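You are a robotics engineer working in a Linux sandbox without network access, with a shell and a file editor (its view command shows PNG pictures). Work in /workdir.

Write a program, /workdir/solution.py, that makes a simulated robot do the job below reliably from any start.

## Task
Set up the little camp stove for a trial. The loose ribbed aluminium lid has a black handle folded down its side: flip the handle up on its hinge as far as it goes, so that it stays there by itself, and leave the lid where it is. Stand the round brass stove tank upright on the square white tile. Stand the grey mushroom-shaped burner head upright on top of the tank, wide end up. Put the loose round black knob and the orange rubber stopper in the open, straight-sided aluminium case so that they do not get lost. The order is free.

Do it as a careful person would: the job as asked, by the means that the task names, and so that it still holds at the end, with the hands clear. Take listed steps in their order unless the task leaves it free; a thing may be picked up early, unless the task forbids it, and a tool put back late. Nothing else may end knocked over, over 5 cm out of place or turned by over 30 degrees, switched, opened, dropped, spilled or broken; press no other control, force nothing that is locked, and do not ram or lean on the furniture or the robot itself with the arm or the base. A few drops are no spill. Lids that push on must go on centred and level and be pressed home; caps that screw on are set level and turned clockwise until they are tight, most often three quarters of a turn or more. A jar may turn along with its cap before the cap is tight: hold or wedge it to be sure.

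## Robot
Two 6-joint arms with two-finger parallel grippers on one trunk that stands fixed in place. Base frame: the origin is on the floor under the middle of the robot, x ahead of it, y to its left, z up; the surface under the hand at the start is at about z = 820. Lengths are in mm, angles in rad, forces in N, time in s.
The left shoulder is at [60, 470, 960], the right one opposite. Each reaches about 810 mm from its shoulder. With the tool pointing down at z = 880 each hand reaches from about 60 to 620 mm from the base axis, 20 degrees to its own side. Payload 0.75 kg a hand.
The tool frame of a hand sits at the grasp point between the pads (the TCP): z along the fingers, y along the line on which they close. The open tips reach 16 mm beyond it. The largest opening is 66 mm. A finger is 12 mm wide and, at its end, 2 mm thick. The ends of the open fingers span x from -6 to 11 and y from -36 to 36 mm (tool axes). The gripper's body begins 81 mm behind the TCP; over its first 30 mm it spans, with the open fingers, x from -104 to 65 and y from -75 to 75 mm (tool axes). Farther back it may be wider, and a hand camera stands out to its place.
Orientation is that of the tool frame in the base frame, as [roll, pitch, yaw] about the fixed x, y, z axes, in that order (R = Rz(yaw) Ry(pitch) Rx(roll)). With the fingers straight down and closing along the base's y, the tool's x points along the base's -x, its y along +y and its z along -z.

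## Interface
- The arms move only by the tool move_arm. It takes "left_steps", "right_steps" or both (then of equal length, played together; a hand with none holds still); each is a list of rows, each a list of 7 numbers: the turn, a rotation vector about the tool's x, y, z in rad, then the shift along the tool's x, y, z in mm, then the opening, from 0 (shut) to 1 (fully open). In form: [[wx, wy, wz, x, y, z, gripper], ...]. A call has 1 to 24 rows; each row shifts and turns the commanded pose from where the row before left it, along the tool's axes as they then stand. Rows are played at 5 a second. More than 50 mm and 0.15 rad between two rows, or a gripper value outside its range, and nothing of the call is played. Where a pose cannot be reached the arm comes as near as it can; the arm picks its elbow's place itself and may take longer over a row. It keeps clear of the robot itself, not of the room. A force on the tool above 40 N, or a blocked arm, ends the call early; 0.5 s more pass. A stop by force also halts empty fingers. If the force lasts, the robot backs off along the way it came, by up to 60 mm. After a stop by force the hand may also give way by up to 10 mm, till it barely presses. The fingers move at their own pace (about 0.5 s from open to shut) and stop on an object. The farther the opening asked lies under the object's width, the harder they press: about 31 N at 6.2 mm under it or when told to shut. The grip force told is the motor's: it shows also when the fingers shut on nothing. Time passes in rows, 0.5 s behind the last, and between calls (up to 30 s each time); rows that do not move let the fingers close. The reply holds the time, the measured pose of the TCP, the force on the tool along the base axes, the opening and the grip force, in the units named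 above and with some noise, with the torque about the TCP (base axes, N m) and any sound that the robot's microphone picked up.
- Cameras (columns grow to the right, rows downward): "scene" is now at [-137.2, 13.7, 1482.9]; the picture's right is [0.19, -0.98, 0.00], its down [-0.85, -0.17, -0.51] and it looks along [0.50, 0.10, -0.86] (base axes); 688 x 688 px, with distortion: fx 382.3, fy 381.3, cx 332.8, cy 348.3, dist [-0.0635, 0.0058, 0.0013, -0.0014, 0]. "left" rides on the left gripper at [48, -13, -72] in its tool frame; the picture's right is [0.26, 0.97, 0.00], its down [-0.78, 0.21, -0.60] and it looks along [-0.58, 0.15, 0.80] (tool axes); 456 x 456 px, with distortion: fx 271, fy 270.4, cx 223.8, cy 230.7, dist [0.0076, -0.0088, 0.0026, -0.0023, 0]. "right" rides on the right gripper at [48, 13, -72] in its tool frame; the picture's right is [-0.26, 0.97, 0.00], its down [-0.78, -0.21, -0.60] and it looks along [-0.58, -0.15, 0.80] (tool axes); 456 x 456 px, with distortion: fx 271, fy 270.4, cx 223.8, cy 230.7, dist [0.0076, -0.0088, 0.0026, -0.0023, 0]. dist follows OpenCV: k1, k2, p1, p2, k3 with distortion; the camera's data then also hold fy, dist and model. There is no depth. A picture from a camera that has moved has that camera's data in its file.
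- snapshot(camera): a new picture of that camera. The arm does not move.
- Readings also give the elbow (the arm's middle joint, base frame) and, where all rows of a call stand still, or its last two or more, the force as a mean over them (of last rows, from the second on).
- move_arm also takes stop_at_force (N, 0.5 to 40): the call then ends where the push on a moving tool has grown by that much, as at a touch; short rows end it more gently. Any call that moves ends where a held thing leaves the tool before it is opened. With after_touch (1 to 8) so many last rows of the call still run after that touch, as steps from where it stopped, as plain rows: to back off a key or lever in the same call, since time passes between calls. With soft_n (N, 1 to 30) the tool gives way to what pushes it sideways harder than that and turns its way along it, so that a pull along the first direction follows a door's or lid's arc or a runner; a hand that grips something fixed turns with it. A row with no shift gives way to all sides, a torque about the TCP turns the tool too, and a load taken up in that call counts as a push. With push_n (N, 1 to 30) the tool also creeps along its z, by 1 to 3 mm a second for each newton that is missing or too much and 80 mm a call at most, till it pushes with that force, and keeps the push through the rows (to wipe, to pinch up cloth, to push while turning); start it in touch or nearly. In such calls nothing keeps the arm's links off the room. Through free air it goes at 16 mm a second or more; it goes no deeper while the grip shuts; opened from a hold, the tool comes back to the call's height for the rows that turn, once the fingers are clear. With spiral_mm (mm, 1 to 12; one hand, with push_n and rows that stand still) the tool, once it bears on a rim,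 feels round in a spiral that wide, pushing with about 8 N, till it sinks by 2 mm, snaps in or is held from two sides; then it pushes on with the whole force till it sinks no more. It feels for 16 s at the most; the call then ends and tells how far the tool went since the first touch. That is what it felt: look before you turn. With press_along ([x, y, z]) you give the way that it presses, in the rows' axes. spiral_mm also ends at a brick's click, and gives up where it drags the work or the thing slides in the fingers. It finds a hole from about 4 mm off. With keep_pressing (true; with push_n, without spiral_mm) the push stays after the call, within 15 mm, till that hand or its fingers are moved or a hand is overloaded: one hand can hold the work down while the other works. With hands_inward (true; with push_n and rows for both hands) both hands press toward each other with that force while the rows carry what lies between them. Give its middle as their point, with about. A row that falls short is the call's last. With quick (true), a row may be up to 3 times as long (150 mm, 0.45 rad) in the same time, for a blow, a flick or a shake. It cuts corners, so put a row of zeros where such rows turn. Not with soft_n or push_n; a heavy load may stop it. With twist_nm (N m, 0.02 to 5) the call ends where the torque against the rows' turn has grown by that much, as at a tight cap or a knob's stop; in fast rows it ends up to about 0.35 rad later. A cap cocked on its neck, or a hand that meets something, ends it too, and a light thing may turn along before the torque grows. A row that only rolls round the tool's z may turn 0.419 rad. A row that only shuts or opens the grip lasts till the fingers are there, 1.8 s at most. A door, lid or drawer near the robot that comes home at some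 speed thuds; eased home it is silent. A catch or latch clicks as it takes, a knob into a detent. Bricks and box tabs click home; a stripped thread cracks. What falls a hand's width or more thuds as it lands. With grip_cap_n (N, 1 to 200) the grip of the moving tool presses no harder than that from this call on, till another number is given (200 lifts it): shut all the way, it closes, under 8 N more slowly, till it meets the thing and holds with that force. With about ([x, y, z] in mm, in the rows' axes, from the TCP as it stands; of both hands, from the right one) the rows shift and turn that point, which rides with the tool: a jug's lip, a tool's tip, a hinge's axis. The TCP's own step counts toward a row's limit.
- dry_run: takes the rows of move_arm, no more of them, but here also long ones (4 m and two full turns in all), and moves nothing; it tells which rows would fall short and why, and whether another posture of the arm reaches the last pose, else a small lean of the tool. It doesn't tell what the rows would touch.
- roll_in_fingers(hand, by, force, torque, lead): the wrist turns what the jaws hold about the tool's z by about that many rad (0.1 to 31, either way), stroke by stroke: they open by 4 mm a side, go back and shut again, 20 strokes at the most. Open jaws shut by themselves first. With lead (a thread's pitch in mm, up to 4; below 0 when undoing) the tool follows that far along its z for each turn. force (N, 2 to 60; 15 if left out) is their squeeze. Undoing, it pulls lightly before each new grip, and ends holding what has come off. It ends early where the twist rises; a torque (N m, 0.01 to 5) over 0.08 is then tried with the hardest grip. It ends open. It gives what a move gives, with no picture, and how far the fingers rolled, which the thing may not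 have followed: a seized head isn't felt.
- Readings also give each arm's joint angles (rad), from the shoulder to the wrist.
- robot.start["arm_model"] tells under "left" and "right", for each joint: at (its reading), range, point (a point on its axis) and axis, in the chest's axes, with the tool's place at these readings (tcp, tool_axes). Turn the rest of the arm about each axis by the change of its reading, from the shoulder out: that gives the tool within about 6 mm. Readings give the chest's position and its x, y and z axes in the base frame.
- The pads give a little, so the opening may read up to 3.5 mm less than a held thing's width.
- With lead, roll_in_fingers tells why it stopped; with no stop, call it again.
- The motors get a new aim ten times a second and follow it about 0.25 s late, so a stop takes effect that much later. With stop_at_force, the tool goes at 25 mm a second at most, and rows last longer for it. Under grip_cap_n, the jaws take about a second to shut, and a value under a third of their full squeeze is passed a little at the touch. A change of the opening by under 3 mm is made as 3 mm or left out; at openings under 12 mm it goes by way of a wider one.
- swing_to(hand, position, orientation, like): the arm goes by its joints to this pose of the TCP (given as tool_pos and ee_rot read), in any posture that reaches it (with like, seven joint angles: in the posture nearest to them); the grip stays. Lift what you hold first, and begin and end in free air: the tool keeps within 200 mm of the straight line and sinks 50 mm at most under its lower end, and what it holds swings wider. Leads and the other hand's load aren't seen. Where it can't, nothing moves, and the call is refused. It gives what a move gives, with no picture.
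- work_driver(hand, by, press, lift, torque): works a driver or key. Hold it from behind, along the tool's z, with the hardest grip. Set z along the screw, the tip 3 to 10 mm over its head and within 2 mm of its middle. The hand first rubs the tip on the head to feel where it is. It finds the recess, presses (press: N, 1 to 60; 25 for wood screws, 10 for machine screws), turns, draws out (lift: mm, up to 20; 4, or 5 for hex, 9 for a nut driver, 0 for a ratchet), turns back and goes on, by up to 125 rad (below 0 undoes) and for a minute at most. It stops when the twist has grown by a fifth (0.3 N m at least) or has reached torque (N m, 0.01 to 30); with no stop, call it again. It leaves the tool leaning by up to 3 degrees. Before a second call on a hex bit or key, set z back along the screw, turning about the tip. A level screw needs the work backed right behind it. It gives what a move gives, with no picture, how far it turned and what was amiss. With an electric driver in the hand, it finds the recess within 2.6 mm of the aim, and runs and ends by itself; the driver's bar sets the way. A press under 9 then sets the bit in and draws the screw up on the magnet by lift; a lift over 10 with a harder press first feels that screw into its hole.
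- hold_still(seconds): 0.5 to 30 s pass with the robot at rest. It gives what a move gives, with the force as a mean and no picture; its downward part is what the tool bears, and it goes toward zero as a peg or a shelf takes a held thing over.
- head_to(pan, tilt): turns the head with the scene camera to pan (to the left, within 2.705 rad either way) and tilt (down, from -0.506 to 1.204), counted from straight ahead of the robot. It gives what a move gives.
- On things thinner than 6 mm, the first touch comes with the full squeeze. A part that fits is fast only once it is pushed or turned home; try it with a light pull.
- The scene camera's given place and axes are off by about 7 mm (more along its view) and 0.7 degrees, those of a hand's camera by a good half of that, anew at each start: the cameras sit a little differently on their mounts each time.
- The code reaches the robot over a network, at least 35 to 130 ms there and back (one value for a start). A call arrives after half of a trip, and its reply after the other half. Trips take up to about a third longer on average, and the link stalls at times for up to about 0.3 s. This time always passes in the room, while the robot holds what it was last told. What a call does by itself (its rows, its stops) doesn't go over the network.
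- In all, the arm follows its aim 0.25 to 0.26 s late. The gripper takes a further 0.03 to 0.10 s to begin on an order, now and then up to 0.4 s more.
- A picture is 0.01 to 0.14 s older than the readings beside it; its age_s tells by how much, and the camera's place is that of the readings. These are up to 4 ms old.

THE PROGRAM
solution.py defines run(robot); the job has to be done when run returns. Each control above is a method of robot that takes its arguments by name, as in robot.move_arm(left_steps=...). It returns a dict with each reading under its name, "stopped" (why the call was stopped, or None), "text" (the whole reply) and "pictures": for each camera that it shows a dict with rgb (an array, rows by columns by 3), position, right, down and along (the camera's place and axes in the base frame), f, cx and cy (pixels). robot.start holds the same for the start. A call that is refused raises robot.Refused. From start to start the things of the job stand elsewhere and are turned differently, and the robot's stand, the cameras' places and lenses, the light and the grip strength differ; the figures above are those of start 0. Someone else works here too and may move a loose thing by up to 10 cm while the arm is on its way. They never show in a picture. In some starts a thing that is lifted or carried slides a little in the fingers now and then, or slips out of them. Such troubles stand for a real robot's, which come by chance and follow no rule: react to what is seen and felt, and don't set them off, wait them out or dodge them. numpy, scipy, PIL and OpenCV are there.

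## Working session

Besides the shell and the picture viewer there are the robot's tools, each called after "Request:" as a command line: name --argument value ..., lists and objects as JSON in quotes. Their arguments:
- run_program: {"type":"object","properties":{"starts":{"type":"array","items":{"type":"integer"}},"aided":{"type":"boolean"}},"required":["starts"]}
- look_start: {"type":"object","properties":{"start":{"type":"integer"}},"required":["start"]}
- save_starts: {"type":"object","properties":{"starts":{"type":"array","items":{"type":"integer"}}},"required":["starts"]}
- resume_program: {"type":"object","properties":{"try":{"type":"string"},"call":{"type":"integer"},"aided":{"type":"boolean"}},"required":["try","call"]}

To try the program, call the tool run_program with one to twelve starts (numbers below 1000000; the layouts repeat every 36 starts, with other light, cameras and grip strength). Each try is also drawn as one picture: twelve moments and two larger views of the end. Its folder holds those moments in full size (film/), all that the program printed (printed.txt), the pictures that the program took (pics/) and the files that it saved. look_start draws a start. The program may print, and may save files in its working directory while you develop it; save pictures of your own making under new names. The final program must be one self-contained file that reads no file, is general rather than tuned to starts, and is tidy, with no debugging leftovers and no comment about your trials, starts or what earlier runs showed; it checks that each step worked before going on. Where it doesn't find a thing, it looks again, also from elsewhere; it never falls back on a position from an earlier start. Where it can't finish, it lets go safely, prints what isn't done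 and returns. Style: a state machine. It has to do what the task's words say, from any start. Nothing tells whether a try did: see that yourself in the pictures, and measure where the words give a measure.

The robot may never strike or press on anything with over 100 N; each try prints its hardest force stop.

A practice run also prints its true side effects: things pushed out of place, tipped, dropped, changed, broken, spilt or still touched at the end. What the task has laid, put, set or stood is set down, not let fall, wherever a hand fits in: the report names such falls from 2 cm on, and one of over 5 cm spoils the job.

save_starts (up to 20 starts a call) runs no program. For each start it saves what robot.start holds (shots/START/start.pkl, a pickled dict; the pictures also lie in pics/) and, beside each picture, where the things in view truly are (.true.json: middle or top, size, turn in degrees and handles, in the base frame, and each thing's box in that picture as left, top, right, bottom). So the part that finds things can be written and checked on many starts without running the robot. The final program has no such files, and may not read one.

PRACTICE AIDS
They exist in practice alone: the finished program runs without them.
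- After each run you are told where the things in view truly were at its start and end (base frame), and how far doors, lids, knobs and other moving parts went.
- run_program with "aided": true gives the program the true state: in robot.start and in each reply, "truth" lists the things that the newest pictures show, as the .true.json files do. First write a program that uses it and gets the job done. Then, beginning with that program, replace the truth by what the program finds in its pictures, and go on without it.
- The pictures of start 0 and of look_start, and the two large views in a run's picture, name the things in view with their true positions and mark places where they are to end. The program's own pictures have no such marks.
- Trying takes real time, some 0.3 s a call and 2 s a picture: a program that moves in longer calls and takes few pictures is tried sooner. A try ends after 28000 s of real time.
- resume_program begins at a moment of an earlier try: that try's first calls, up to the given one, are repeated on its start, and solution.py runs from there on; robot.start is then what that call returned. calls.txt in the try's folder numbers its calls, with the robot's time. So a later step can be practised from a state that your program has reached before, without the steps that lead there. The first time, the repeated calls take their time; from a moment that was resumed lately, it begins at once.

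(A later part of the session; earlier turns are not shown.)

View /workdir/tmp/m.png

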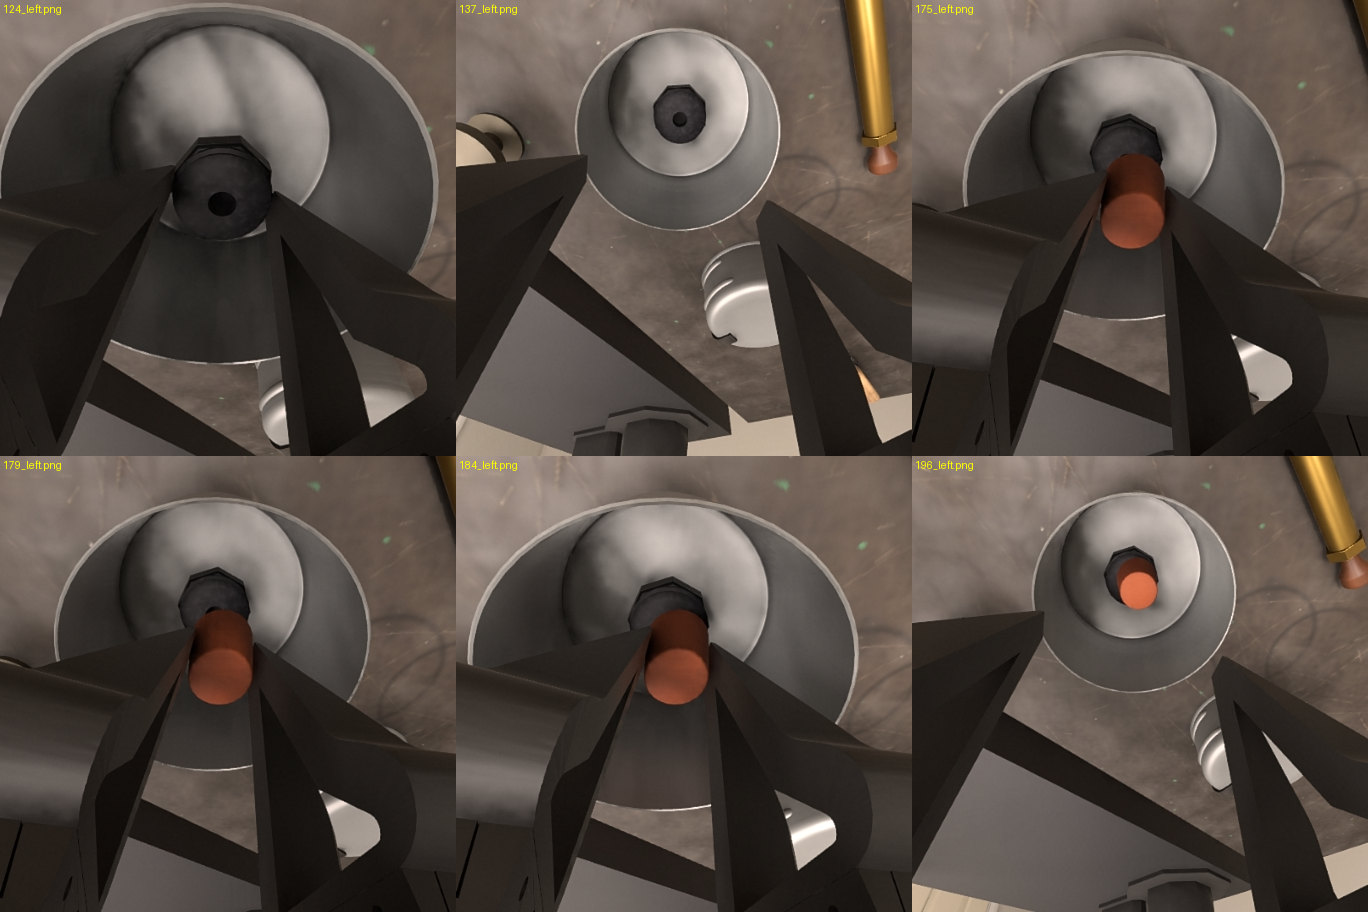

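View /workdir/runs/028_start2083/film.png

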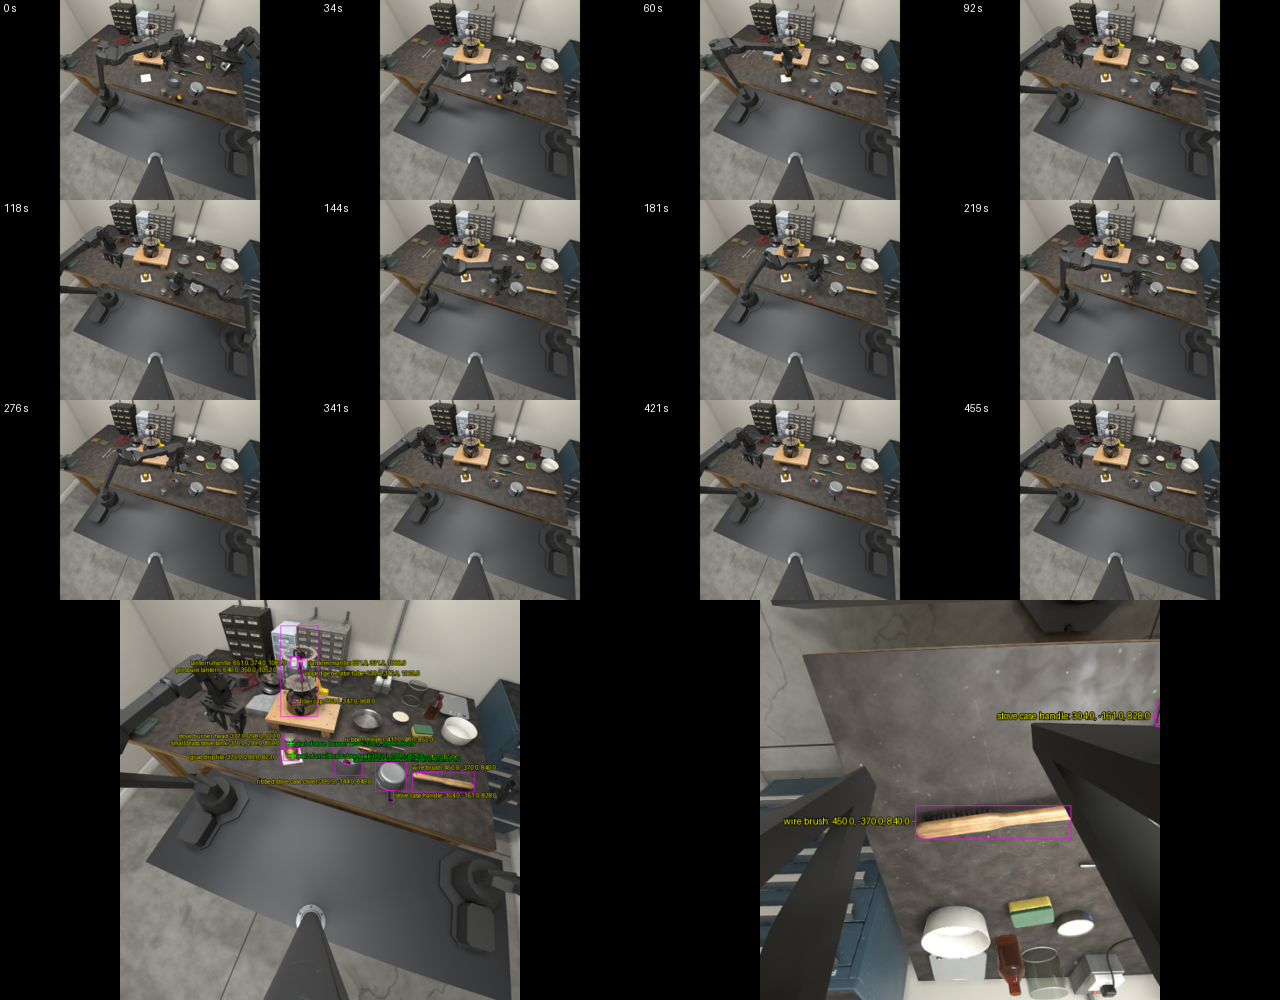

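Request:
run_program --starts '[2088,2089,2090,2091,2092,2093,2094,2095,2096,2097,2098,2099]'

```text
start 2088: the program ran to its end; ended at 419 s after 236 calls; force stops 0; side effects: none; picture: runs/029_start2088/film.png
truly, at the start (base frame, mm): stove case handle middle [338.0, -112.0, 860.0], turned to -0.0 degrees (shut 0.0, open 90.0); stove knob middle [276.0, -152.0, 829.0], turned -54.0 degrees; ribbed stove case middle [410.0, 80.0, 857.0], turned -90.0 degrees; rubber stopper middle [324.0, 62.0, 833.0], turned 178.0 degrees; small brass stove tank middle [262.0, -49.0, 853.0], turned 86.0 degrees; glue drip tile middle [365.0, 348.0, 823.0], turned -160.0 degrees; stove burner head middle [351.0, 210.0, 845.0], turned 55.0 degrees; ribbed stove case cover middle [390.0, -100.0, 849.0], turned -90.0 degrees; brass hand pump middle [530.0, 70.0, 830.0], turned 90.0 degrees; pump plunger middle [530.0, 0.0, 830.0], slid to 0.0 (shut 0.0, open 90.0); wire brush middle [450.0, -320.0, 840.0], turned -82.0 degrees; lighter trigger middle [574.0, -9.0, 829.0], slid to -0.0 (shut 0.0, open 9.0); filler cap middle [563.0, 397.0, 968.0], turned -90.0 degrees; long gas lighter middle [586.0, -33.0, 829.0], turned -90.0 degrees; fuel valve wheel middle [654.0, 324.0, 989.0], turned to 0.0 degrees (shut 0.0, open 180.0)
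truly, at the end (base frame, mm): stove case handle middle [295.0, -109.0, 828.0], turned to 90.0 degrees (shut 0.0, open 90.0); stove knob middle [417.0, 71.0, 833.0], turned -139.0 degrees; ribbed stove case middle [410.0, 80.0, 857.0], turned -90.0 degrees; rubber stopper middle [414.0, 107.0, 837.0], turned 151.0 degrees; small brass stove tank middle [366.0, 346.0, 859.0], turned 133.0 degrees; glue drip tile middle [365.0, 348.0, 823.0], turned -160.0 degrees; stove burner head middle [368.0, 346.0, 917.0], turned 75.0 degrees; wire brush middle [450.0, -320.0, 840.0], turned -82.0 degrees; filler cap middle [563.0, 397.0, 968.0], turned -90.0 degrees; looped generator tube middle [630.0, 396.0, 1069.0], turned -90.0 degrees; lantern mantle middle [651.0, 424.0, 1089.0], turned -90.0 degrees; lantern mantle middle [651.0, 381.0, 1088.0], turned -90.0 degrees; pressure lantern middle [640.0, 400.0, 1052.0], turned -90.0 degrees; fuel valve wheel middle [654.0, 324.0, 989.0], turned to 0.0 degrees (shut 0.0, open 180.0); ribbed stove case cover middle [383.0, -79.0, 849.0], turned -84.0 degrees; lantern bail middle [670.0, 358.0, 1003.0], turned to -0.0 degrees (shut 0.0, open 160.0)
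truly, parts that move: stove case handle turns from 0 (shut) to 90 (open) degrees: -0 at the start, -0 to 90 on the way, 90 at the end; pump plunger slides from 0 (shut) to 90 (open) mm: 0 at the start, 0 to 0 on the way, 0 at the end; lighter trigger slides from 0 (shut) to 9 (open) mm: -0 at the start, -0 to -0 on the way, -0 at the end; fuel valve wheel turns from 0 (shut) to 180 (open) degrees: 0 at the start, 0 to 0 on the way, 0 at the end; generator jam nut turns from 0 (shut) to 1440 (open) degrees: 0 at the start, 0 to 0 on the way, 0 at the end; lantern bail turns from 0 (shut) to 160 (open) degrees: -0 at the start, -0 to -0 on the way, -0 at the end

start 2089: the program ran to its end; ended at 398 s after 238 calls; force stops 0; side effects: none; picture: runs/029_start2089/film.png
truly, at the start (base frame, mm): stove case handle middle [338.0, -212.0, 860.0], turned to -0.0 degrees (shut 0.0, open 90.0); stove knob middle [295.0, -179.0, 829.0], turned 124.0 degrees; ribbed stove case middle [402.0, 42.0, 857.0], turned -83.0 degrees; rubber stopper middle [332.0, -87.0, 833.0], turned -157.0 degrees; small brass stove tank middle [267.0, -92.0, 853.0], turned -2.0 degrees; glue drip tile middle [432.0, 281.0, 823.0], turned 71.0 degrees; stove burner head middle [257.0, 67.0, 845.0], turned -85.0 degrees; ribbed stove case cover middle [390.0, -200.0, 849.0], turned -90.0 degrees; brass hand pump middle [530.0, -30.0, 830.0], turned 90.0 degrees; pump plunger middle [530.0, -100.0, 830.0], slid to 0.0 (shut 0.0, open 90.0); filler cap middle [563.0, 297.0, 968.0], turned -90.0 degrees; lighter trigger middle [574.0, -109.0, 829.0], slid to -0.0 (shut 0.0, open 9.0); long gas lighter middle [586.0, -133.0, 829.0], turned -90.0 degrees; fuel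 valve wheel middle [654.0, 224.0, 989.0], turned to 0.0 degrees (shut 0.0, open 180.0); wire brush middle [450.0, -420.0, 840.0], turned -82.0 degrees; looped generator tube middle [630.0, 296.0, 1069.0], turned -90.0 degrees
truly, at the end (base frame, mm): stove case handle middle [303.0, -220.0, 828.0], turned to 90.0 degrees (shut 0.0, open 90.0); stove knob middle [416.0, 58.0, 833.0], turned 158.0 degrees; ribbed stove case middle [402.0, 42.0, 857.0], turned -83.0 degrees; rubber stopper middle [394.0, 28.0, 837.0], turned 137.0 degrees; small brass stove tank middle [432.0, 280.0, 859.0], turned 11.0 degrees; glue drip tile middle [432.0, 281.0, 823.0], turned 71.0 degrees; stove burner head middle [429.0, 280.0, 917.0], turned -167.0 degrees; wire brush middle [450.0, -420.0, 840.0], turned -82.0 degrees; ribbed stove case cover middle [393.0, -198.0, 849.0], turned -89.0 degrees; filler cap middle [563.0, 297.0, 968.0], turned -90.0 degrees; looped generator tube middle [630.0, 296.0, 1069.0], turned -90.0 degrees; lantern mantle middle [651.0, 324.0, 1089.0], turned -90.0 degrees; lantern mantle middle [651.0, 281.0, 1088.0], turned -90.0 degrees; pressure lantern middle [640.0, 300.0, 1052.0], turned -90.0 degrees
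truly, parts that move: stove case handle turns from 0 (shut) to 90 (open) degrees: -0 at the start, -0 to 90 on the way, 90 at the end; pump plunger slides from 0 (shut) to 90 (open) mm: 0 at the start, 0 to 0 on the way, 0 at the end; lighter trigger slides from 0 (shut) to 9 (open) mm: -0 at the start, -0 to -0 on the way, -0 at the end; fuel valve wheel turns from 0 (shut) to 180 (open) degrees: 0 at the start, 0 to 0 on the way, 0 at the end; generator jam nut turns from 0 (shut) to 1440 (open) degrees: 0 at the start, 0 to 0 on the way, 0 at the end; lantern bail turns from 0 (shut) to 160 (open) degrees: -0 at the start, -0 to -0 on the way, -0 at the end

start 2090: the program ran to its end; ended at 447 s after 252 calls; force stops 0; side effects: none; picture: runs/029_start2090/film.png
truly, at the start (base frame, mm): stove case handle middle [388.0, -111.0, 860.0], turned to -0.0 degrees (shut 0.0, open 90.0); stove knob middle [306.0, -125.0, 829.0], turned -38.0 degrees; ribbed stove case middle [440.0, 85.0, 857.0], turned -55.0 degrees; rubber stopper middle [322.0, 152.0, 833.0], turned -174.0 degrees; small brass stove tank middle [301.0, 30.0, 853.0], turned 28.0 degrees; glue drip tile middle [493.0, 252.0, 823.0], turned -94.0 degrees; stove burner head middle [302.0, 312.0, 845.0], turned 134.0 degrees; ribbed stove case cover middle [440.0, -100.0, 849.0], turned -90.0 degrees; filler cap middle [613.0, 397.0, 968.0], turned -90.0 degrees; looped generator tube middle [680.0, 396.0, 1069.0], turned -90.0 degrees; fuel valve wheel middle [704.0, 324.0, 989.0], turned to 0.0 degrees (shut 0.0, open 180.0); generator jam nut middle [692.0, 394.0, 1023.0], turned to 0.0 degrees (shut 0.0, open 1440.0); brass hand pump middle [580.0, 70.0,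 830.0], turned 90.0 degrees; pump plunger middle [580.0, 0.0, 830.0], slid to 0.0 (shut 0.0, open 90.0); lantern bail middle [720.0, 358.0, 1003.0], turned to -0.0 degrees (shut 0.0, open 160.0); pressure lantern middle [690.0, 400.0, 1052.0], turned -90.0 degrees
truly, at the end (base frame, mm): stove case handle middle [349.0, -108.0, 828.0], turned to 90.0 degrees (shut 0.0, open 90.0); stove knob middle [433.0, 80.0, 833.0], turned -87.0 degrees; ribbed stove case middle [440.0, 85.0, 857.0], turned -55.0 degrees; rubber stopper middle [460.0, 107.0, 837.0], turned -111.0 degrees; small brass stove tank middle [494.0, 251.0, 859.0], turned -59.0 degrees; glue drip tile middle [493.0, 252.0, 823.0], turned -94.0 degrees; stove burner head middle [493.0, 252.0, 917.0], turned 20.0 degrees; wire brush middle [500.0, -320.0, 840.0], turned -82.0 degrees; filler cap middle [613.0, 397.0, 968.0], turned -90.0 degrees; looped generator tube middle [680.0, 396.0, 1069.0], turned -90.0 degrees; ribbed stove case cover middle [439.0, -84.0, 849.0], turned -88.0 degrees
truly, parts that move: stove case handle turns from 0 (shut) to 90 (open) degrees: -0 at the start, -0 to 90 on the way, 90 at the end; fuel valve wheel turns from 0 (shut) to 180 (open) degrees: 0 at the start, 0 to 0 on the way, 0 at the end; generator jam nut turns from 0 (shut) to 1440 (open) degrees: 0 at the start, 0 to 0 on the way, 0 at the end; pump plunger slides from 0 (shut) to 90 (open) mm: 0 at the start, 0 to 0 on the way, 0 at the end; lantern bail turns from 0 (shut) to 160 (open) degrees: -0 at the start, -0 to -0 on the way, -0 at the end; lighter trigger slides from 0 (shut) to 9 (open) mm: -0 at the start, -0 to -0 on the way, -0 at the end
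grasp: the fingers do not get round the knob

start 2091: the program ran to its end; ended at 395 s after 226 calls; force stops 0; side effects: none; picture: runs/029_start2091/film.png
truly, at the start (base frame, mm): stove case handle middle [388.0, -112.0, 860.0], turned to -0.0 degrees (shut 0.0, open 90.0); stove knob middle [321.0, -109.0, 829.0], turned 150.0 degrees; ribbed stove case middle [444.0, 93.0, 857.0], turned -173.0 degrees; rubber stopper middle [351.0, 89.0, 833.0], turned 102.0 degrees; small brass stove tank middle [320.0, -22.0, 853.0], turned -59.0 degrees; glue drip tile middle [390.0, 365.0, 823.0], turned -18.0 degrees; stove burner head middle [367.0, 190.0, 845.0], turned 86.0 degrees; ribbed stove case cover middle [440.0, -100.0, 849.0], turned -90.0 degrees; brass hand pump middle [580.0, 70.0, 830.0], turned 90.0 degrees; filler cap middle [613.0, 397.0, 968.0], turned -90.0 degrees; pump plunger middle [580.0, 0.0, 830.0], slid to 0.0 (shut 0.0, open 90.0); wire brush middle [500.0, -320.0, 840.0], turned -82.0 degrees; fuel valve wheel middle [704.0, 324.0, 989.0], turned to 0.0 degrees (shut 0.0, open 180.0); looped generator tube middle [680.0, 396.0, 1069.0], turned -90.0 degrees; right mantle holder middle [701.0, 379.0, 1112.0], turned to -0.0 degrees (shut 0.0, open 8.0); lantern mantle middle [701.0, 381.0, 1088.0], turned -90.0 degrees
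truly, at the end (base frame, mm): stove case handle middle [359.0, -115.0, 828.0], turned to 90.0 degrees (shut 0.0, open 90.0); ribbed stove case middle [445.0, 92.0, 857.0], turned -174.0 degrees; rubber stopper middle [451.0, 91.0, 855.0], turned 24.0 degrees; small brass stove tank middle [391.0, 365.0, 859.0], turned -11.0 degrees; glue drip tile middle [390.0, 365.0, 823.0], turned -18.0 degrees; stove burner head middle [393.0, 365.0, 917.0], turned 112.0 degrees; wire brush middle [500.0, -320.0, 840.0], turned -82.0 degrees; filler cap middle [613.0, 397.0, 968.0], turned -90.0 degrees; looped generator tube middle [680.0, 396.0, 1069.0], turned -90.0 degrees; generator jam nut middle [692.0, 393.0, 1023.0], turned to 0.0 degrees (shut 0.0, open 1440.0); ribbed stove case cover middle [450.0, -95.0, 849.0], turned -90.0 degrees
truly, parts that move: stove case handle turns from 0 (shut) to 90 (open) degrees: -0 at the start, -0 to 90 on the way, 90 at the end; pump plunger slides from 0 (shut) to 90 (open) mm: 0 at the start, 0 to 0 on the way, 0 at the end; fuel valve wheel turns from 0 (shut) to 180 (open) degrees: 0 at the start, 0 to 0 on the way, 0 at the end; right mantle holder turns from 0 (shut) to 8 (open) degrees: -0 at the start, -0 to -0 on the way, -0 at the end; lighter trigger slides from 0 (shut) to 9 (open) mm: -0 at the start, -0 to -0 on the way, -0 at the end; lantern bail turns from 0 (shut) to 160 (open) degrees: -0 at the start, -0 to -0 on the way, -0 at the end; generator jam nut turns from 0 (shut) to 1440 (open) degrees: 0 at the start, 0 to 0 on the way, 0 at the end

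start 2092: the program ran to its end; ended at 409 s after 215 calls; force stops 0; side effects: none; picture: runs/029_start2092/film.png
truly, at the start (base frame, mm): stove case handle middle [338.0, -162.0, 860.0], turned to -0.0 degrees (shut 0.0, open 90.0); stove knob middle [281.0, -115.0, 829.0], turned 99.0 degrees; ribbed stove case middle [420.0, 106.0, 857.0], turned -6.0 degrees; rubber stopper middle [300.0, 57.0, 833.0], turned -10.0 degrees; small brass stove tank middle [296.0, -15.0, 853.0], turned -46.0 degrees; glue drip tile middle [346.0, 338.0, 823.0], turned 134.0 degrees; stove burner head middle [288.0, 185.0, 845.0], turned 54.0 degrees; ribbed stove case cover middle [390.0, -150.0, 849.0], turned -90.0 degrees; brass hand pump middle [530.0, 20.0, 830.0], turned 90.0 degrees; pump plunger middle [530.0, -50.0, 830.0], slid to 0.0 (shut 0.0, open 90.0); wire brush middle [450.0, -370.0, 840.0], turned -82.0 degrees; filler cap middle [563.0, 347.0, 968.0], turned -90.0 degrees; lighter trigger middle [574.0, -59.0, 829.0], slid to -0.0 (shut 0.0, open 9.0); long gas lighter middle [586.0, -83.0, 829.0], turned -90.0 degrees; fuel valve wheel middle [654.0, 274.0, 989.0], turned to 0.0 degrees (shut 0.0, open 180.0); looped generator tube middle [630.0, 346.0, 1069.0], turned -90.0 degrees
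truly, at the end (base frame, mm): stove case handle middle [304.0, -165.0, 828.0], turned to 90.0 degrees (shut 0.0, open 90.0); stove knob middle [432.0, 107.0, 833.0], turned 160.0 degrees; ribbed stove case middle [420.0, 107.0, 857.0], turned -6.0 degrees; rubber stopper middle [420.0, 112.0, 855.0], turned -10.0 degrees; small brass stove tank middle [347.0, 336.0, 859.0], turned -6.0 degrees; glue drip tile middle [346.0, 338.0, 823.0], turned 134.0 degrees; stove burner head middle [346.0, 336.0, 917.0], turned 81.0 degrees; wire brush middle [450.0, -370.0, 840.0], turned -82.0 degrees; filler cap middle [563.0, 347.0, 968.0], turned -90.0 degrees; ribbed stove case cover middle [394.0, -142.0, 849.0], turned -88.0 degrees; looped generator tube middle [630.0, 346.0, 1069.0], turned -90.0 degrees; generator jam nut middle [642.0, 343.0, 1023.0], turned to 0.0 degrees (shut 0.0, open 1440.0); lantern mantle middle [651.0, 374.0, 1089.0], turned -90.0 degrees; lantern mantle middle [651.0, 331.0, 1088.0], turned -90.0 degrees; pressure lantern middle [640.0, 350.0, 1052.0], turned -90.0 degrees; fuel valve wheel middle [654.0, 274.0, 989.0], turned to 0.0 degrees (shut 0.0, open 180.0)
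truly, parts that move: stove case handle turns from 0 (shut) to 90 (open) degrees: -0 at the start, -0 to 90 on the way, 90 at the end; pump plunger slides from 0 (shut) to 90 (open) mm: 0 at the start, 0 to 0 on the way, 0 at the end; lighter trigger slides from 0 (shut) to 9 (open) mm: -0 at the start, -0 to -0 on the way, -0 at the end; fuel valve wheel turns from 0 (shut) to 180 (open) degrees: 0 at the start, 0 to 0 on the way, 0 at the end; generator jam nut turns from 0 (shut) to 1440 (open) degrees: 0 at the start, 0 to 0 on the way, 0 at the end; lantern bail turns from 0 (shut) to 160 (open) degrees: -0 at the start, -0 to -0 on the way, -0 at the end

start 2093: the program ran to its end; ended at 390 s after 216 calls; force stops 0; side effects: none; picture: runs/029_start2093/film.png
truly, at the start (base frame, mm): stove case handle middle [338.0, -161.0, 860.0], turned to -0.0 degrees (shut 0.0, open 90.0); stove knob middle [285.0, -178.0, 829.0], turned -115.0 degrees; ribbed stove case middle [427.0, 11.0, 857.0], turned 155.0 degrees; rubber stopper middle [235.0, 16.0, 833.0], turned 82.0 degrees; small brass stove tank middle [270.0, -99.0, 853.0], turned -152.0 degrees; glue drip tile middle [318.0, 292.0, 823.0], turned -67.0 degrees; stove burner head middle [404.0, 145.0, 845.0], turned 90.0 degrees; ribbed stove case cover middle [390.0, -150.0, 849.0], turned -90.0 degrees; brass hand pump middle [530.0, 20.0, 830.0], turned 90.0 degrees; pump plunger middle [530.0, -50.0, 830.0], slid to 0.0 (shut 0.0, open 90.0); wire brush middle [450.0, -370.0, 840.0], turned -82.0 degrees; lighter trigger middle [574.0, -59.0, 829.0], slid to -0.0 (shut 0.0, open 9.0); filler cap middle [563.0, 347.0, 968.0], turned -90.0 degrees; long gas lighter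 middle [586.0, -83.0, 829.0], turned -90.0 degrees; fuel valve wheel middle [654.0, 274.0, 989.0], turned to 0.0 degrees (shut 0.0, open 180.0); looped generator tube middle [630.0, 346.0, 1069.0], turned -90.0 degrees
truly, at the end (base frame, mm): stove case handle middle [298.0, -165.0, 828.0], turned to 90.0 degrees (shut 0.0, open 90.0); stove knob middle [433.0, 39.0, 833.0], turned -116.0 degrees; ribbed stove case middle [426.0, 12.0, 857.0], turned 155.0 degrees; rubber stopper middle [438.0, -4.0, 837.0], turned 16.0 degrees; small brass stove tank middle [320.0, 292.0, 859.0], turned -117.0 degrees; glue drip tile middle [318.0, 292.0, 823.0], turned -67.0 degrees; stove burner head middle [321.0, 291.0, 917.0], turned 99.0 degrees; wire brush middle [450.0, -370.0, 840.0], turned -82.0 degrees; filler cap middle [563.0, 347.0, 968.0], turned -90.0 degrees; ribbed stove case cover middle [389.0, -146.0, 849.0], turned -91.0 degrees; looped generator tube middle [630.0, 346.0, 1069.0], turned -90.0 degrees; lantern mantle middle [651.0, 374.0, 1089.0], turned -90.0 degrees; lantern mantle middle [651.0, 331.0, 1088.0], turned -90.0 degrees; pressure lantern middle [640.0, 350.0, 1052.0], turned -90.0 degrees; fuel valve wheel middle [654.0, 274.0, 989.0], turned to 0.0 degrees (shut 0.0, open 180.0)
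truly, parts that move: stove case handle turns from 0 (shut) to 90 (open) degrees: -0 at the start, -0 to 90 on the way, 90 at the end; pump plunger slides from 0 (shut) to 90 (open) mm: 0 at the start, 0 to 0 on the way, 0 at the end; lighter trigger slides from 0 (shut) to 9 (open) mm: -0 at the start, -0 to -0 on the way, -0 at the end; fuel valve wheel turns from 0 (shut) to 180 (open) degrees: 0 at the start, 0 to 0 on the way, 0 at the end; generator jam nut turns from 0 (shut) to 1440 (open) degrees: 0 at the start, 0 to 0 on the way, 0 at the end; lantern bail turns from 0 (shut) to 160 (open) degrees: -0 at the start, -0 to -0 on the way, -0 at the end

start 2094: the program ran to its end; ended at 423 s after 248 calls; force stops 0; side effects: none; picture: runs/029_start2094/film.png
truly, at the start (base frame, mm): stove case handle middle [388.0, -212.0, 860.0], turned to -0.0 degrees (shut 0.0, open 90.0); stove knob middle [318.0, -254.0, 829.0], turned -155.0 degrees; ribbed stove case middle [447.0, 42.0, 857.0], turned -39.0 degrees; rubber stopper middle [335.0, 46.0, 833.0], turned -152.0 degrees; small brass stove tank middle [419.0, -88.0, 853.0], turned 94.0 degrees; glue drip tile middle [450.0, 198.0, 823.0], turned 169.0 degrees; stove burner head middle [349.0, 236.0, 845.0], turned 6.0 degrees; ribbed stove case cover middle [440.0, -200.0, 849.0], turned -90.0 degrees; brass hand pump middle [580.0, -30.0, 830.0], turned 90.0 degrees; pump plunger middle [580.0, -100.0, 830.0], slid to 0.0 (shut 0.0, open 90.0); filler cap middle [613.0, 297.0, 968.0], turned -90.0 degrees
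truly, at the end (base frame, mm): stove case handle middle [347.0, -217.0, 828.0], turned to 90.0 degrees (shut 0.0, open 90.0); stove knob middle [453.0, 31.0, 833.0], turned -168.0 degrees; ribbed stove case middle [446.0, 41.0, 857.0], turned -39.0 degrees; rubber stopper middle [447.0, 71.0, 837.0], turned -173.0 degrees; small brass stove tank middle [451.0, 197.0, 859.0], turned 76.0 degrees; glue drip tile middle [450.0, 198.0, 823.0], turned 169.0 degrees; stove burner head middle [452.0, 195.0, 917.0], turned -99.0 degrees; wire brush middle [500.0, -420.0, 840.0], turned -82.0 degrees; ribbed stove case cover middle [438.0, -196.0, 849.0], turned -89.0 degrees; filler cap middle [613.0, 297.0, 968.0], turned -90.0 degrees
truly, parts that move: stove case handle turns from 0 (shut) to 90 (open) degrees: -0 at the start, -0 to 90 on the way, 90 at the end; pump plunger slides from 0 (shut) to 90 (open) mm: 0 at the start, 0 to 0 on the way, 0 at the end; lighter trigger slides from 0 (shut) to 9 (open) mm: -0 at the start, -0 to -0 on the way, -0 at the end; fuel valve wheel turns from 0 (shut) to 180 (open) degrees: 0 at the start, 0 to 0 on the way, 0 at the end; lantern bail turns from 0 (shut) to 160 (open) degrees: -0 at the start, -0 to -0 on the way, -0 at the end; generator jam nut turns from 0 (shut) to 1440 (open) degrees: 0 at the start, 0 to 0 on the way, 0 at the end

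start 2095: the program ran to its end; ended at 413 s after 216 calls; force stops 0; side effects: none; picture: runs/029_start2095/film.png
truly, at the start (base frame, mm): stove case handle middle [338.0, -112.0, 860.0], turned to -0.0 degrees (shut 0.0, open 90.0); stove knob middle [242.0, -129.0, 829.0], turned -159.0 degrees; ribbed stove case middle [372.0, 28.0, 857.0], turned 2.0 degrees; rubber stopper middle [239.0, 126.0, 833.0], turned -23.0 degrees; small brass stove tank middle [253.0, 29.0, 853.0], turned -49.0 degrees; glue drip tile middle [416.0, 216.0, 823.0], turned 90.0 degrees; stove burner head middle [319.0, 154.0, 845.0], turned -28.0 degrees; ribbed stove case cover middle [390.0, -100.0, 849.0], turned -90.0 degrees; brass hand pump middle [530.0, 70.0, 830.0], turned 90.0 degrees; pump plunger middle [530.0, 0.0, 830.0], slid to 0.0 (shut 0.0, open 90.0); wire brush middle [450.0, -320.0, 840.0], turned -82.0 degrees; lighter trigger middle [574.0, -9.0, 829.0], slid to -0.0 (shut 0.0, open 9.0); long gas lighter middle [586.0, -33.0, 829.0], turned -90.0 degrees; filler cap middle [563.0, 397.0, 968.0], turned -90.0 degrees; fuel valve wheel middle [654.0, 324.0, 989.0], turned to 0.0 degrees (shut 0.0, open 180.0)
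truly, at the end (base frame, mm): stove case handle middle [305.0, -116.0, 828.0], turned to 90.0 degrees (shut 0.0, open 90.0); stove knob middle [368.0, 22.0, 833.0], turned 113.0 degrees; ribbed stove case middle [370.0, 30.0, 857.0], turned 3.0 degrees; rubber stopper middle [389.0, 55.0, 837.0], turned -35.0 degrees; small brass stove tank middle [416.0, 215.0, 859.0], turned -152.0 degrees; glue drip tile middle [416.0, 216.0, 823.0], turned 90.0 degrees; stove burner head middle [415.0, 213.0, 917.0], turned -123.0 degrees; wire brush middle [450.0, -320.0, 840.0], turned -82.0 degrees; filler cap middle [563.0, 397.0, 968.0], turned -90.0 degrees; looped generator tube middle [630.0, 396.0, 1069.0], turned -90.0 degrees; lantern mantle middle [651.0, 424.0, 1089.0], turned -90.0 degrees; lantern mantle middle [651.0, 381.0, 1088.0], turned -90.0 degrees; ribbed stove case cover middle [396.0, -93.0, 849.0], turned -89.0 degrees; pressure lantern middle [640.0, 400.0, 1052.0], turned -90.0 degrees; fuel valve wheel middle [654.0, 324.0, 989.0], turned to 0.0 degrees (shut 0.0, open 180.0); lantern bail middle [670.0, 358.0, 1003.0], turned to -0.0 degrees (shut 0.0, open 160.0)
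truly, parts that move: stove case handle turns from 0 (shut) to 90 (open) degrees: -0 at the start, -0 to 90 on the way, 90 at the end; pump plunger slides from 0 (shut) to 90 (open) mm: 0 at the start, 0 to 0 on the way, 0 at the end; lighter trigger slides from 0 (shut) to 9 (open) mm: -0 at the start, -0 to -0 on the way, -0 at the end; fuel valve wheel turns from 0 (shut) to 180 (open) degrees: 0 at the start, 0 to 0 on the way, 0 at the end; generator jam nut turns from 0 (shut) to 1440 (open) degrees: 0 at the start, 0 to 0 on the way, 0 at the end; left mantle holder turns from 0 (shut) to 8 (open) degrees: 0 at the start, 0 to 0 on the way, 0 at the end; lantern bail turns from 0 (shut) to 160 (open) degrees: -0 at the start, -0 to -0 on the way, -0 at the end

start 2096: the program ran to its end; ended at 433 s after 261 calls; force stops 0; side effects: none; picture: runs/029_start2096/film.png
truly, at the start (base frame, mm): stove case handle middle [338.0, -112.0, 860.0], turned to -0.0 degrees (shut 0.0, open 90.0); stove knob middle [256.0, -109.0, 829.0], turned 75.0 degrees; ribbed stove case middle [405.0, 86.0, 857.0], turned 9.0 degrees; rubber stopper middle [244.0, 233.0, 833.0], turned -99.0 degrees; small brass stove tank middle [259.0, 61.0, 853.0], turned -123.0 degrees; glue drip tile middle [327.0, 364.0, 823.0], turned 106.0 degrees; stove burner head middle [354.0, 207.0, 845.0], turned -142.0 degrees; ribbed stove case cover middle [390.0, -100.0, 849.0], turned -90.0 degrees; filler cap middle [563.0, 397.0, 968.0], turned -90.0 degrees; brass hand pump middle [530.0, 70.0, 830.0], turned 90.0 degrees; pump plunger middle [530.0, 0.0, 830.0], slid to 0.0 (shut 0.0, open 90.0); fuel valve wheel middle [654.0, 324.0, 989.0], turned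 to 0.0 degrees (shut 0.0, open 180.0); looped generator tube middle [630.0, 396.0, 1069.0], turned -90.0 degrees; lantern mantle middle [651.0, 381.0, 1088.0], turned -90.0 degrees; generator jam nut middle [642.0, 393.0, 1023.0], turned to 0.0 degrees (shut 0.0, open 1440.0); lighter trigger middle [574.0, -9.0, 829.0], slid to -0.0 (shut 0.0, open 9.0)
truly, at the end (base frame, mm): stove case handle middle [310.0, -119.0, 828.0], turned to 90.0 degrees (shut 0.0, open 90.0); stove knob middle [411.0, 75.0, 833.0], turned -18.0 degrees; ribbed stove case middle [405.0, 83.0, 857.0], turned 10.0 degrees; rubber stopper middle [396.0, 108.0, 837.0], turned 143.0 degrees; small brass stove tank middle [328.0, 364.0, 859.0], turned -82.0 degrees; glue drip tile middle [327.0, 364.0, 823.0], turned 106.0 degrees; stove burner head middle [329.0, 364.0, 917.0], turned -121.0 degrees; wire brush middle [450.0, -320.0, 840.0], turned -82.0 degrees; filler cap middle [563.0, 397.0, 968.0], turned -90.0 degrees; looped generator tube middle [630.0, 396.0, 1069.0], turned -90.0 degrees; lantern mantle middle [651.0, 424.0, 1089.0], turned -90.0 degrees; lantern mantle middle [651.0, 381.0, 1088.0], turned -90.0 degrees; ribbed stove case cover middle [401.0, -100.0, 849.0], turned -90.0 degrees; pressure lantern middle [640.0, 400.0, 1052.0], turned -90.0 degrees; fuel valve wheel middle [654.0, 324.0, 989.0], turned to 0.0 degrees (shut 0.0, open 180.0); lantern bail middle [670.0, 358.0, 1003.0], turned to -0.0 degrees (shut 0.0, open 160.0)
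truly, parts that move: stove case handle turns from 0 (shut) to 90 (open) degrees: -0 at the start, -0 to 90 on the way, 90 at the end; pump plunger slides from 0 (shut) to 90 (open) mm: 0 at the start, 0 to 0 on the way, 0 at the end; fuel valve wheel turns from 0 (shut) to 180 (open) degrees: 0 at the start, 0 to 0 on the way, 0 at the end; generator jam nut turns from 0 (shut) to 1440 (open) degrees: 0 at the start, 0 to 0 on the way, 0 at the end; lighter trigger slides from 0 (shut) to 9 (open) mm: -0 at the start, -0 to -0 on the way, -0 at the end; lantern bail turns from 0 (shut) to 160 (open) degrees: -0 at the start, -0 to -0 on the way, -0 at the end

start 2097: the program ran to its end; ended at 424 s after 226 calls; force stops 0; side effects: none; picture: runs/029_start2097/film.png
truly, at the start (base frame, mm): stove case handle middle [338.0, -211.0, 860.0], turned to -0.0 degrees (shut 0.0, open 90.0); stove knob middle [254.0, -181.0, 829.0], turned 102.0 degrees; ribbed stove case middle [384.0, -11.0, 857.0], turned -7.0 degrees; rubber stopper middle [271.0, -3.0, 833.0], turned 142.0 degrees; small brass stove tank middle [250.0, -78.0, 853.0], turned -9.0 degrees; glue drip tile middle [295.0, 230.0, 823.0], turned 117.0 degrees; stove burner head middle [357.0, 118.0, 845.0], turned -113.0 degrees; ribbed stove case cover middle [390.0, -200.0, 849.0], turned -90.0 degrees; brass hand pump middle [530.0, -30.0, 830.0], turned 90.0 degrees; pump plunger middle [530.0, -100.0, 830.0], slid to 0.0 (shut 0.0, open 90.0); filler cap middle [563.0, 297.0, 968.0], turned -90.0 degrees; fuel valve wheel middle [654.0, 224.0, 989.0], turned to 0.0 degrees (shut 0.0, open 180.0); lighter trigger middle [574.0, -109.0, 829.0], slid to -0.0 (shut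 0.0, open 9.0); long gas lighter middle [586.0, -133.0, 829.0], turned -90.0 degrees; wire brush middle [450.0, -420.0, 840.0], turned -82.0 degrees; looped generator tube middle [630.0, 296.0, 1069.0], turned -90.0 degrees
truly, at the end (base frame, mm): stove case handle middle [303.0, -218.0, 828.0], turned to 90.0 degrees (shut 0.0, open 90.0); stove knob middle [398.0, -15.0, 833.0], turned -137.0 degrees; ribbed stove case middle [383.0, -13.0, 857.0], turned -7.0 degrees; small brass stove tank middle [298.0, 227.0, 859.0], turned 7.0 degrees; glue drip tile middle [295.0, 230.0, 823.0], turned 117.0 degrees; stove burner head middle [299.0, 227.0, 917.0], turned -109.0 degrees; wire brush middle [450.0, -420.0, 840.0], turned -82.0 degrees; ribbed stove case cover middle [394.0, -199.0, 849.0], turned -91.0 degrees; filler cap middle [563.0, 297.0, 968.0], turned -90.0 degrees; looped generator tube middle [630.0, 296.0, 1069.0], turned -90.0 degrees; lantern mantle middle [651.0, 324.0, 1089.0], turned -90.0 degrees; left mantle holder middle [651.0, 322.0, 1112.0], turned to 0.0 degrees (shut 0.0, open 8.0); lantern mantle middle [651.0, 281.0, 1088.0], turned -90.0 degrees
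truly, parts that move: stove case handle turns from 0 (shut) to 90 (open) degrees: -0 at the start, -0 to 90 on the way, 90 at the end; pump plunger slides from 0 (shut) to 90 (open) mm: 0 at the start, 0 to 0 on the way, 0 at the end; fuel valve wheel turns from 0 (shut) to 180 (open) degrees: 0 at the start, 0 to 0 on the way, 0 at the end; lighter trigger slides from 0 (shut) to 9 (open) mm: -0 at the start, -0 to -0 on the way, -0 at the end; generator jam nut turns from 0 (shut) to 1440 (open) degrees: 0 at the start, 0 to 0 on the way, 0 at the end; left mantle holder turns from 0 (shut) to 8 (open) degrees: 0 at the start, 0 to 0 on the way, 0 at the end; lantern bail turns from 0 (shut) to 160 (open) degrees: -0 at the start, -0 to -0 on the way, -0 at the end
approach: something has moved

start 2098: the program ran to its end; ended at 482 s after 285 calls; force stops 0; side effects: none; picture: runs/029_start2098/film.png
truly, at the start (base frame, mm): stove case handle middle [338.0, -162.0, 860.0], turned to -0.0 degrees (shut 0.0, open 90.0); stove knob middle [249.0, -173.0, 829.0], turned 16.0 degrees; ribbed stove case middle [442.0, 57.0, 857.0], turned 88.0 degrees; rubber stopper middle [317.0, 82.0, 833.0], turned 47.0 degrees; small brass stove tank middle [281.0, -12.0, 853.0], turned 33.0 degrees; glue drip tile middle [303.0, 311.0, 823.0], turned 155.0 degrees; stove burner head middle [317.0, 189.0, 845.0], turned -180.0 degrees; ribbed stove case cover middle [390.0, -150.0, 849.0], turned -90.0 degrees; pump plunger middle [530.0, -50.0, 830.0], slid to 0.0 (shut 0.0, open 90.0); brass hand pump middle [530.0, 20.0, 830.0], turned 90.0 degrees; lighter trigger middle [574.0, -59.0, 829.0], slid to -0.0 (shut 0.0, open 9.0); filler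 cap middle [563.0, 347.0, 968.0], turned -90.0 degrees; long gas lighter middle [586.0, -83.0, 829.0], turned -90.0 degrees; wire brush middle [450.0, -370.0, 840.0], turned -82.0 degrees; fuel valve wheel middle [654.0, 274.0, 989.0], turned to 0.0 degrees (shut 0.0, open 180.0); looped generator tube middle [630.0, 346.0, 1069.0], turned -90.0 degrees
truly, at the end (base frame, mm): stove case handle middle [299.0, -160.0, 828.0], turned to 90.0 degrees (shut 0.0, open 90.0); stove knob middle [453.0, 57.0, 833.0], turned -86.0 degrees; ribbed stove case middle [442.0, 56.0, 857.0], turned 89.0 degrees; small brass stove tank middle [305.0, 310.0, 859.0], turned 66.0 degrees; glue drip tile middle [304.0, 311.0, 823.0], turned 155.0 degrees; stove burner head middle [305.0, 310.0, 917.0], turned -165.0 degrees; wire brush middle [450.0, -370.0, 840.0], turned -82.0 degrees; filler cap middle [563.0, 347.0, 968.0], turned -90.0 degrees; ribbed stove case cover middle [390.0, -141.0, 849.0], turned -91.0 degrees; looped generator tube middle [630.0, 346.0, 1069.0], turned -90.0 degrees; lantern mantle middle [651.0, 374.0, 1089.0], turned -90.0 degrees; left mantle holder middle [651.0, 372.0, 1112.0], turned to 0.0 degrees (shut 0.0, open 8.0); lantern mantle middle [651.0, 331.0, 1088.0], turned -90.0 degrees; pressure lantern middle [640.0, 350.0, 1052.0], turned -90.0 degrees
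truly, parts that move: stove case handle turns from 0 (shut) to 90 (open) degrees: -0 at the start, -0 to 90 on the way, 90 at the end; pump plunger slides from 0 (shut) to 90 (open) mm: 0 at the start, 0 to 0 on the way, 0 at the end; lighter trigger slides from 0 (shut) to 9 (open) mm: -0 at the start, -0 to -0 on the way, -0 at the end; fuel valve wheel turns from 0 (shut) to 180 (open) degrees: 0 at the start, 0 to 0 on the way, 0 at the end; generator jam nut turns from 0 (shut) to 1440 (open) degrees: 0 at the start, 0 to 0 on the way, 0 at the end; lantern bail turns from 0 (shut) to 160 (open) degrees: -0 at the start, -0 to -0 on the way, -0 at the end; left mantle holder turns from 0 (shut) to 8 (open) degrees: 0 at the start, 0 to 0 on the way, 0 at the end; right mantle holder turns from 0 (shut) to 8 (open) degrees: -0 at the start, -0 to -0 on the way, -0 at the end
approach: something has moved

start 2099: the program ran to its end; ended at 454 s after 264 calls; force stops 0; side effects: none; picture: runs/029_start2099/film.png
truly, at the start (base frame, mm): stove case handle middle [388.0, -211.0, 860.0], turned to -0.0 degrees (shut 0.0, open 90.0); stove knob middle [310.0, -221.0, 829.0], turned 173.0 degrees; ribbed stove case middle [464.0, 50.0, 857.0], turned -119.0 degrees; rubber stopper middle [298.0, -25.0, 833.0], turned 98.0 degrees; small brass stove tank middle [328.0, -103.0, 853.0], turned -31.0 degrees; glue drip tile middle [403.0, 300.0, 823.0], turned -75.0 degrees; stove burner head middle [353.0, 125.0, 845.0], turned -84.0 degrees; ribbed stove case cover middle [440.0, -200.0, 849.0], turned -90.0 degrees; wire brush middle [500.0, -420.0, 840.0], turned -82.0 degrees; pump plunger middle [580.0, -100.0, 830.0], slid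 to 0.0 (shut 0.0, open 90.0); lighter trigger middle [624.0, -109.0, 829.0], slid to -0.0 (shut 0.0, open 9.0); brass hand pump middle [580.0, -30.0, 830.0], turned 90.0 degrees; long gas lighter middle [636.0, -133.0, 829.0], turned -90.0 degrees; filler cap middle [613.0, 297.0, 968.0], turned -90.0 degrees
truly, at the end (base frame, mm): stove case handle middle [353.0, -216.0, 828.0], turned to 90.0 degrees (shut 0.0, open 90.0); ribbed stove case middle [464.0, 50.0, 857.0], turned -119.0 degrees; rubber stopper middle [472.0, 47.0, 855.0], turned 110.0 degrees; small brass stove tank middle [404.0, 299.0, 859.0], turned 4.0 degrees; glue drip tile middle [403.0, 300.0, 823.0], turned -75.0 degrees; stove burner head middle [405.0, 297.0, 917.0], turned -61.0 degrees; wire brush middle [500.0, -420.0, 840.0], turned -82.0 degrees; ribbed stove case cover middle [445.0, -200.0, 849.0], turned -92.0 degrees; filler cap middle [613.0, 297.0, 968.0], turned -90.0 degrees
truly, parts that move: stove case handle turns from 0 (shut) to 90 (open) degrees: -0 at the start, -0 to 90 on the way, 90 at the end; pump plunger slides from 0 (shut) to 90 (open) mm: 0 at the start, 0 to 0 on the way, 0 at the end; lighter trigger slides from 0 (shut) to 9 (open) mm: -0 at the start, -0 to -0 on the way, -0 at the end; fuel valve wheel turns from 0 (shut) to 180 (open) degrees: 0 at the start, 0 to 0 on the way, 0 at the end; lantern bail turns from 0 (shut) to 160 (open) degrees: -0 at the start, -0 to -0 on the way, -0 at the end; generator jam nut turns from 0 (shut) to 1440 (open) degrees: 0 at the start, 0 to 0 on the way, 0 at the end
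```

```bash
cd /workdir && cat > dev/incase2.py <<'E'
"""for each run: every hand picture that directly precedes a scene picture (the check after each step)"""
import sys,glob
from PIL import Image, ImageDraw
rows=[]
for r in sys.argv[1:]:
    fs=sorted(glob.glob(f'/workdir/runs/{r}/pics/*.png'))
    rows.append((r,[a for a,b in zip(fs,fs[1:]) if 'scene' in b and 'scene' not in a and '000_' not in a]))
n=max(len(x) for _,x in rows); s=min(260,1800//n)
W=Image.new('RGB',(s*n,s*len(rows)))
for j,(r,x) in enumerate(rows):
    for i,f in enumerate(x):
        im=Image.open(f).convert('RGB').resize((s,s),Image.LANCZOS)
        ImageDraw.Draw(im).text((3,3),r[-4:]+' '+f.split('/')[-1],fill=(255,255,0)); W.paste(im,(s*i,s*j))
W.save('/workdir/tmp/m.png')
E
python3 dev/incase2.py 029_start2091 029_start2097 029_start2098 029_start2099; for r in runs/029_*; do echo "$r: $(cat $r/printed.txt | tr '\n' '|')"; done
```

```text
runs/029_start2088: 
runs/029_start2089: 
runs/029_start2090: grasp: the fingers do not get round the knob|
runs/029_start2091: 
runs/029_start2092: 
runs/029_start2093: 
runs/029_start2094: 
runs/029_start2095: 
runs/029_start2096: 
runs/029_start2097: approach: something has moved|
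runs/029_start2098: approach: something has moved|
runs/029_start2099: 
```

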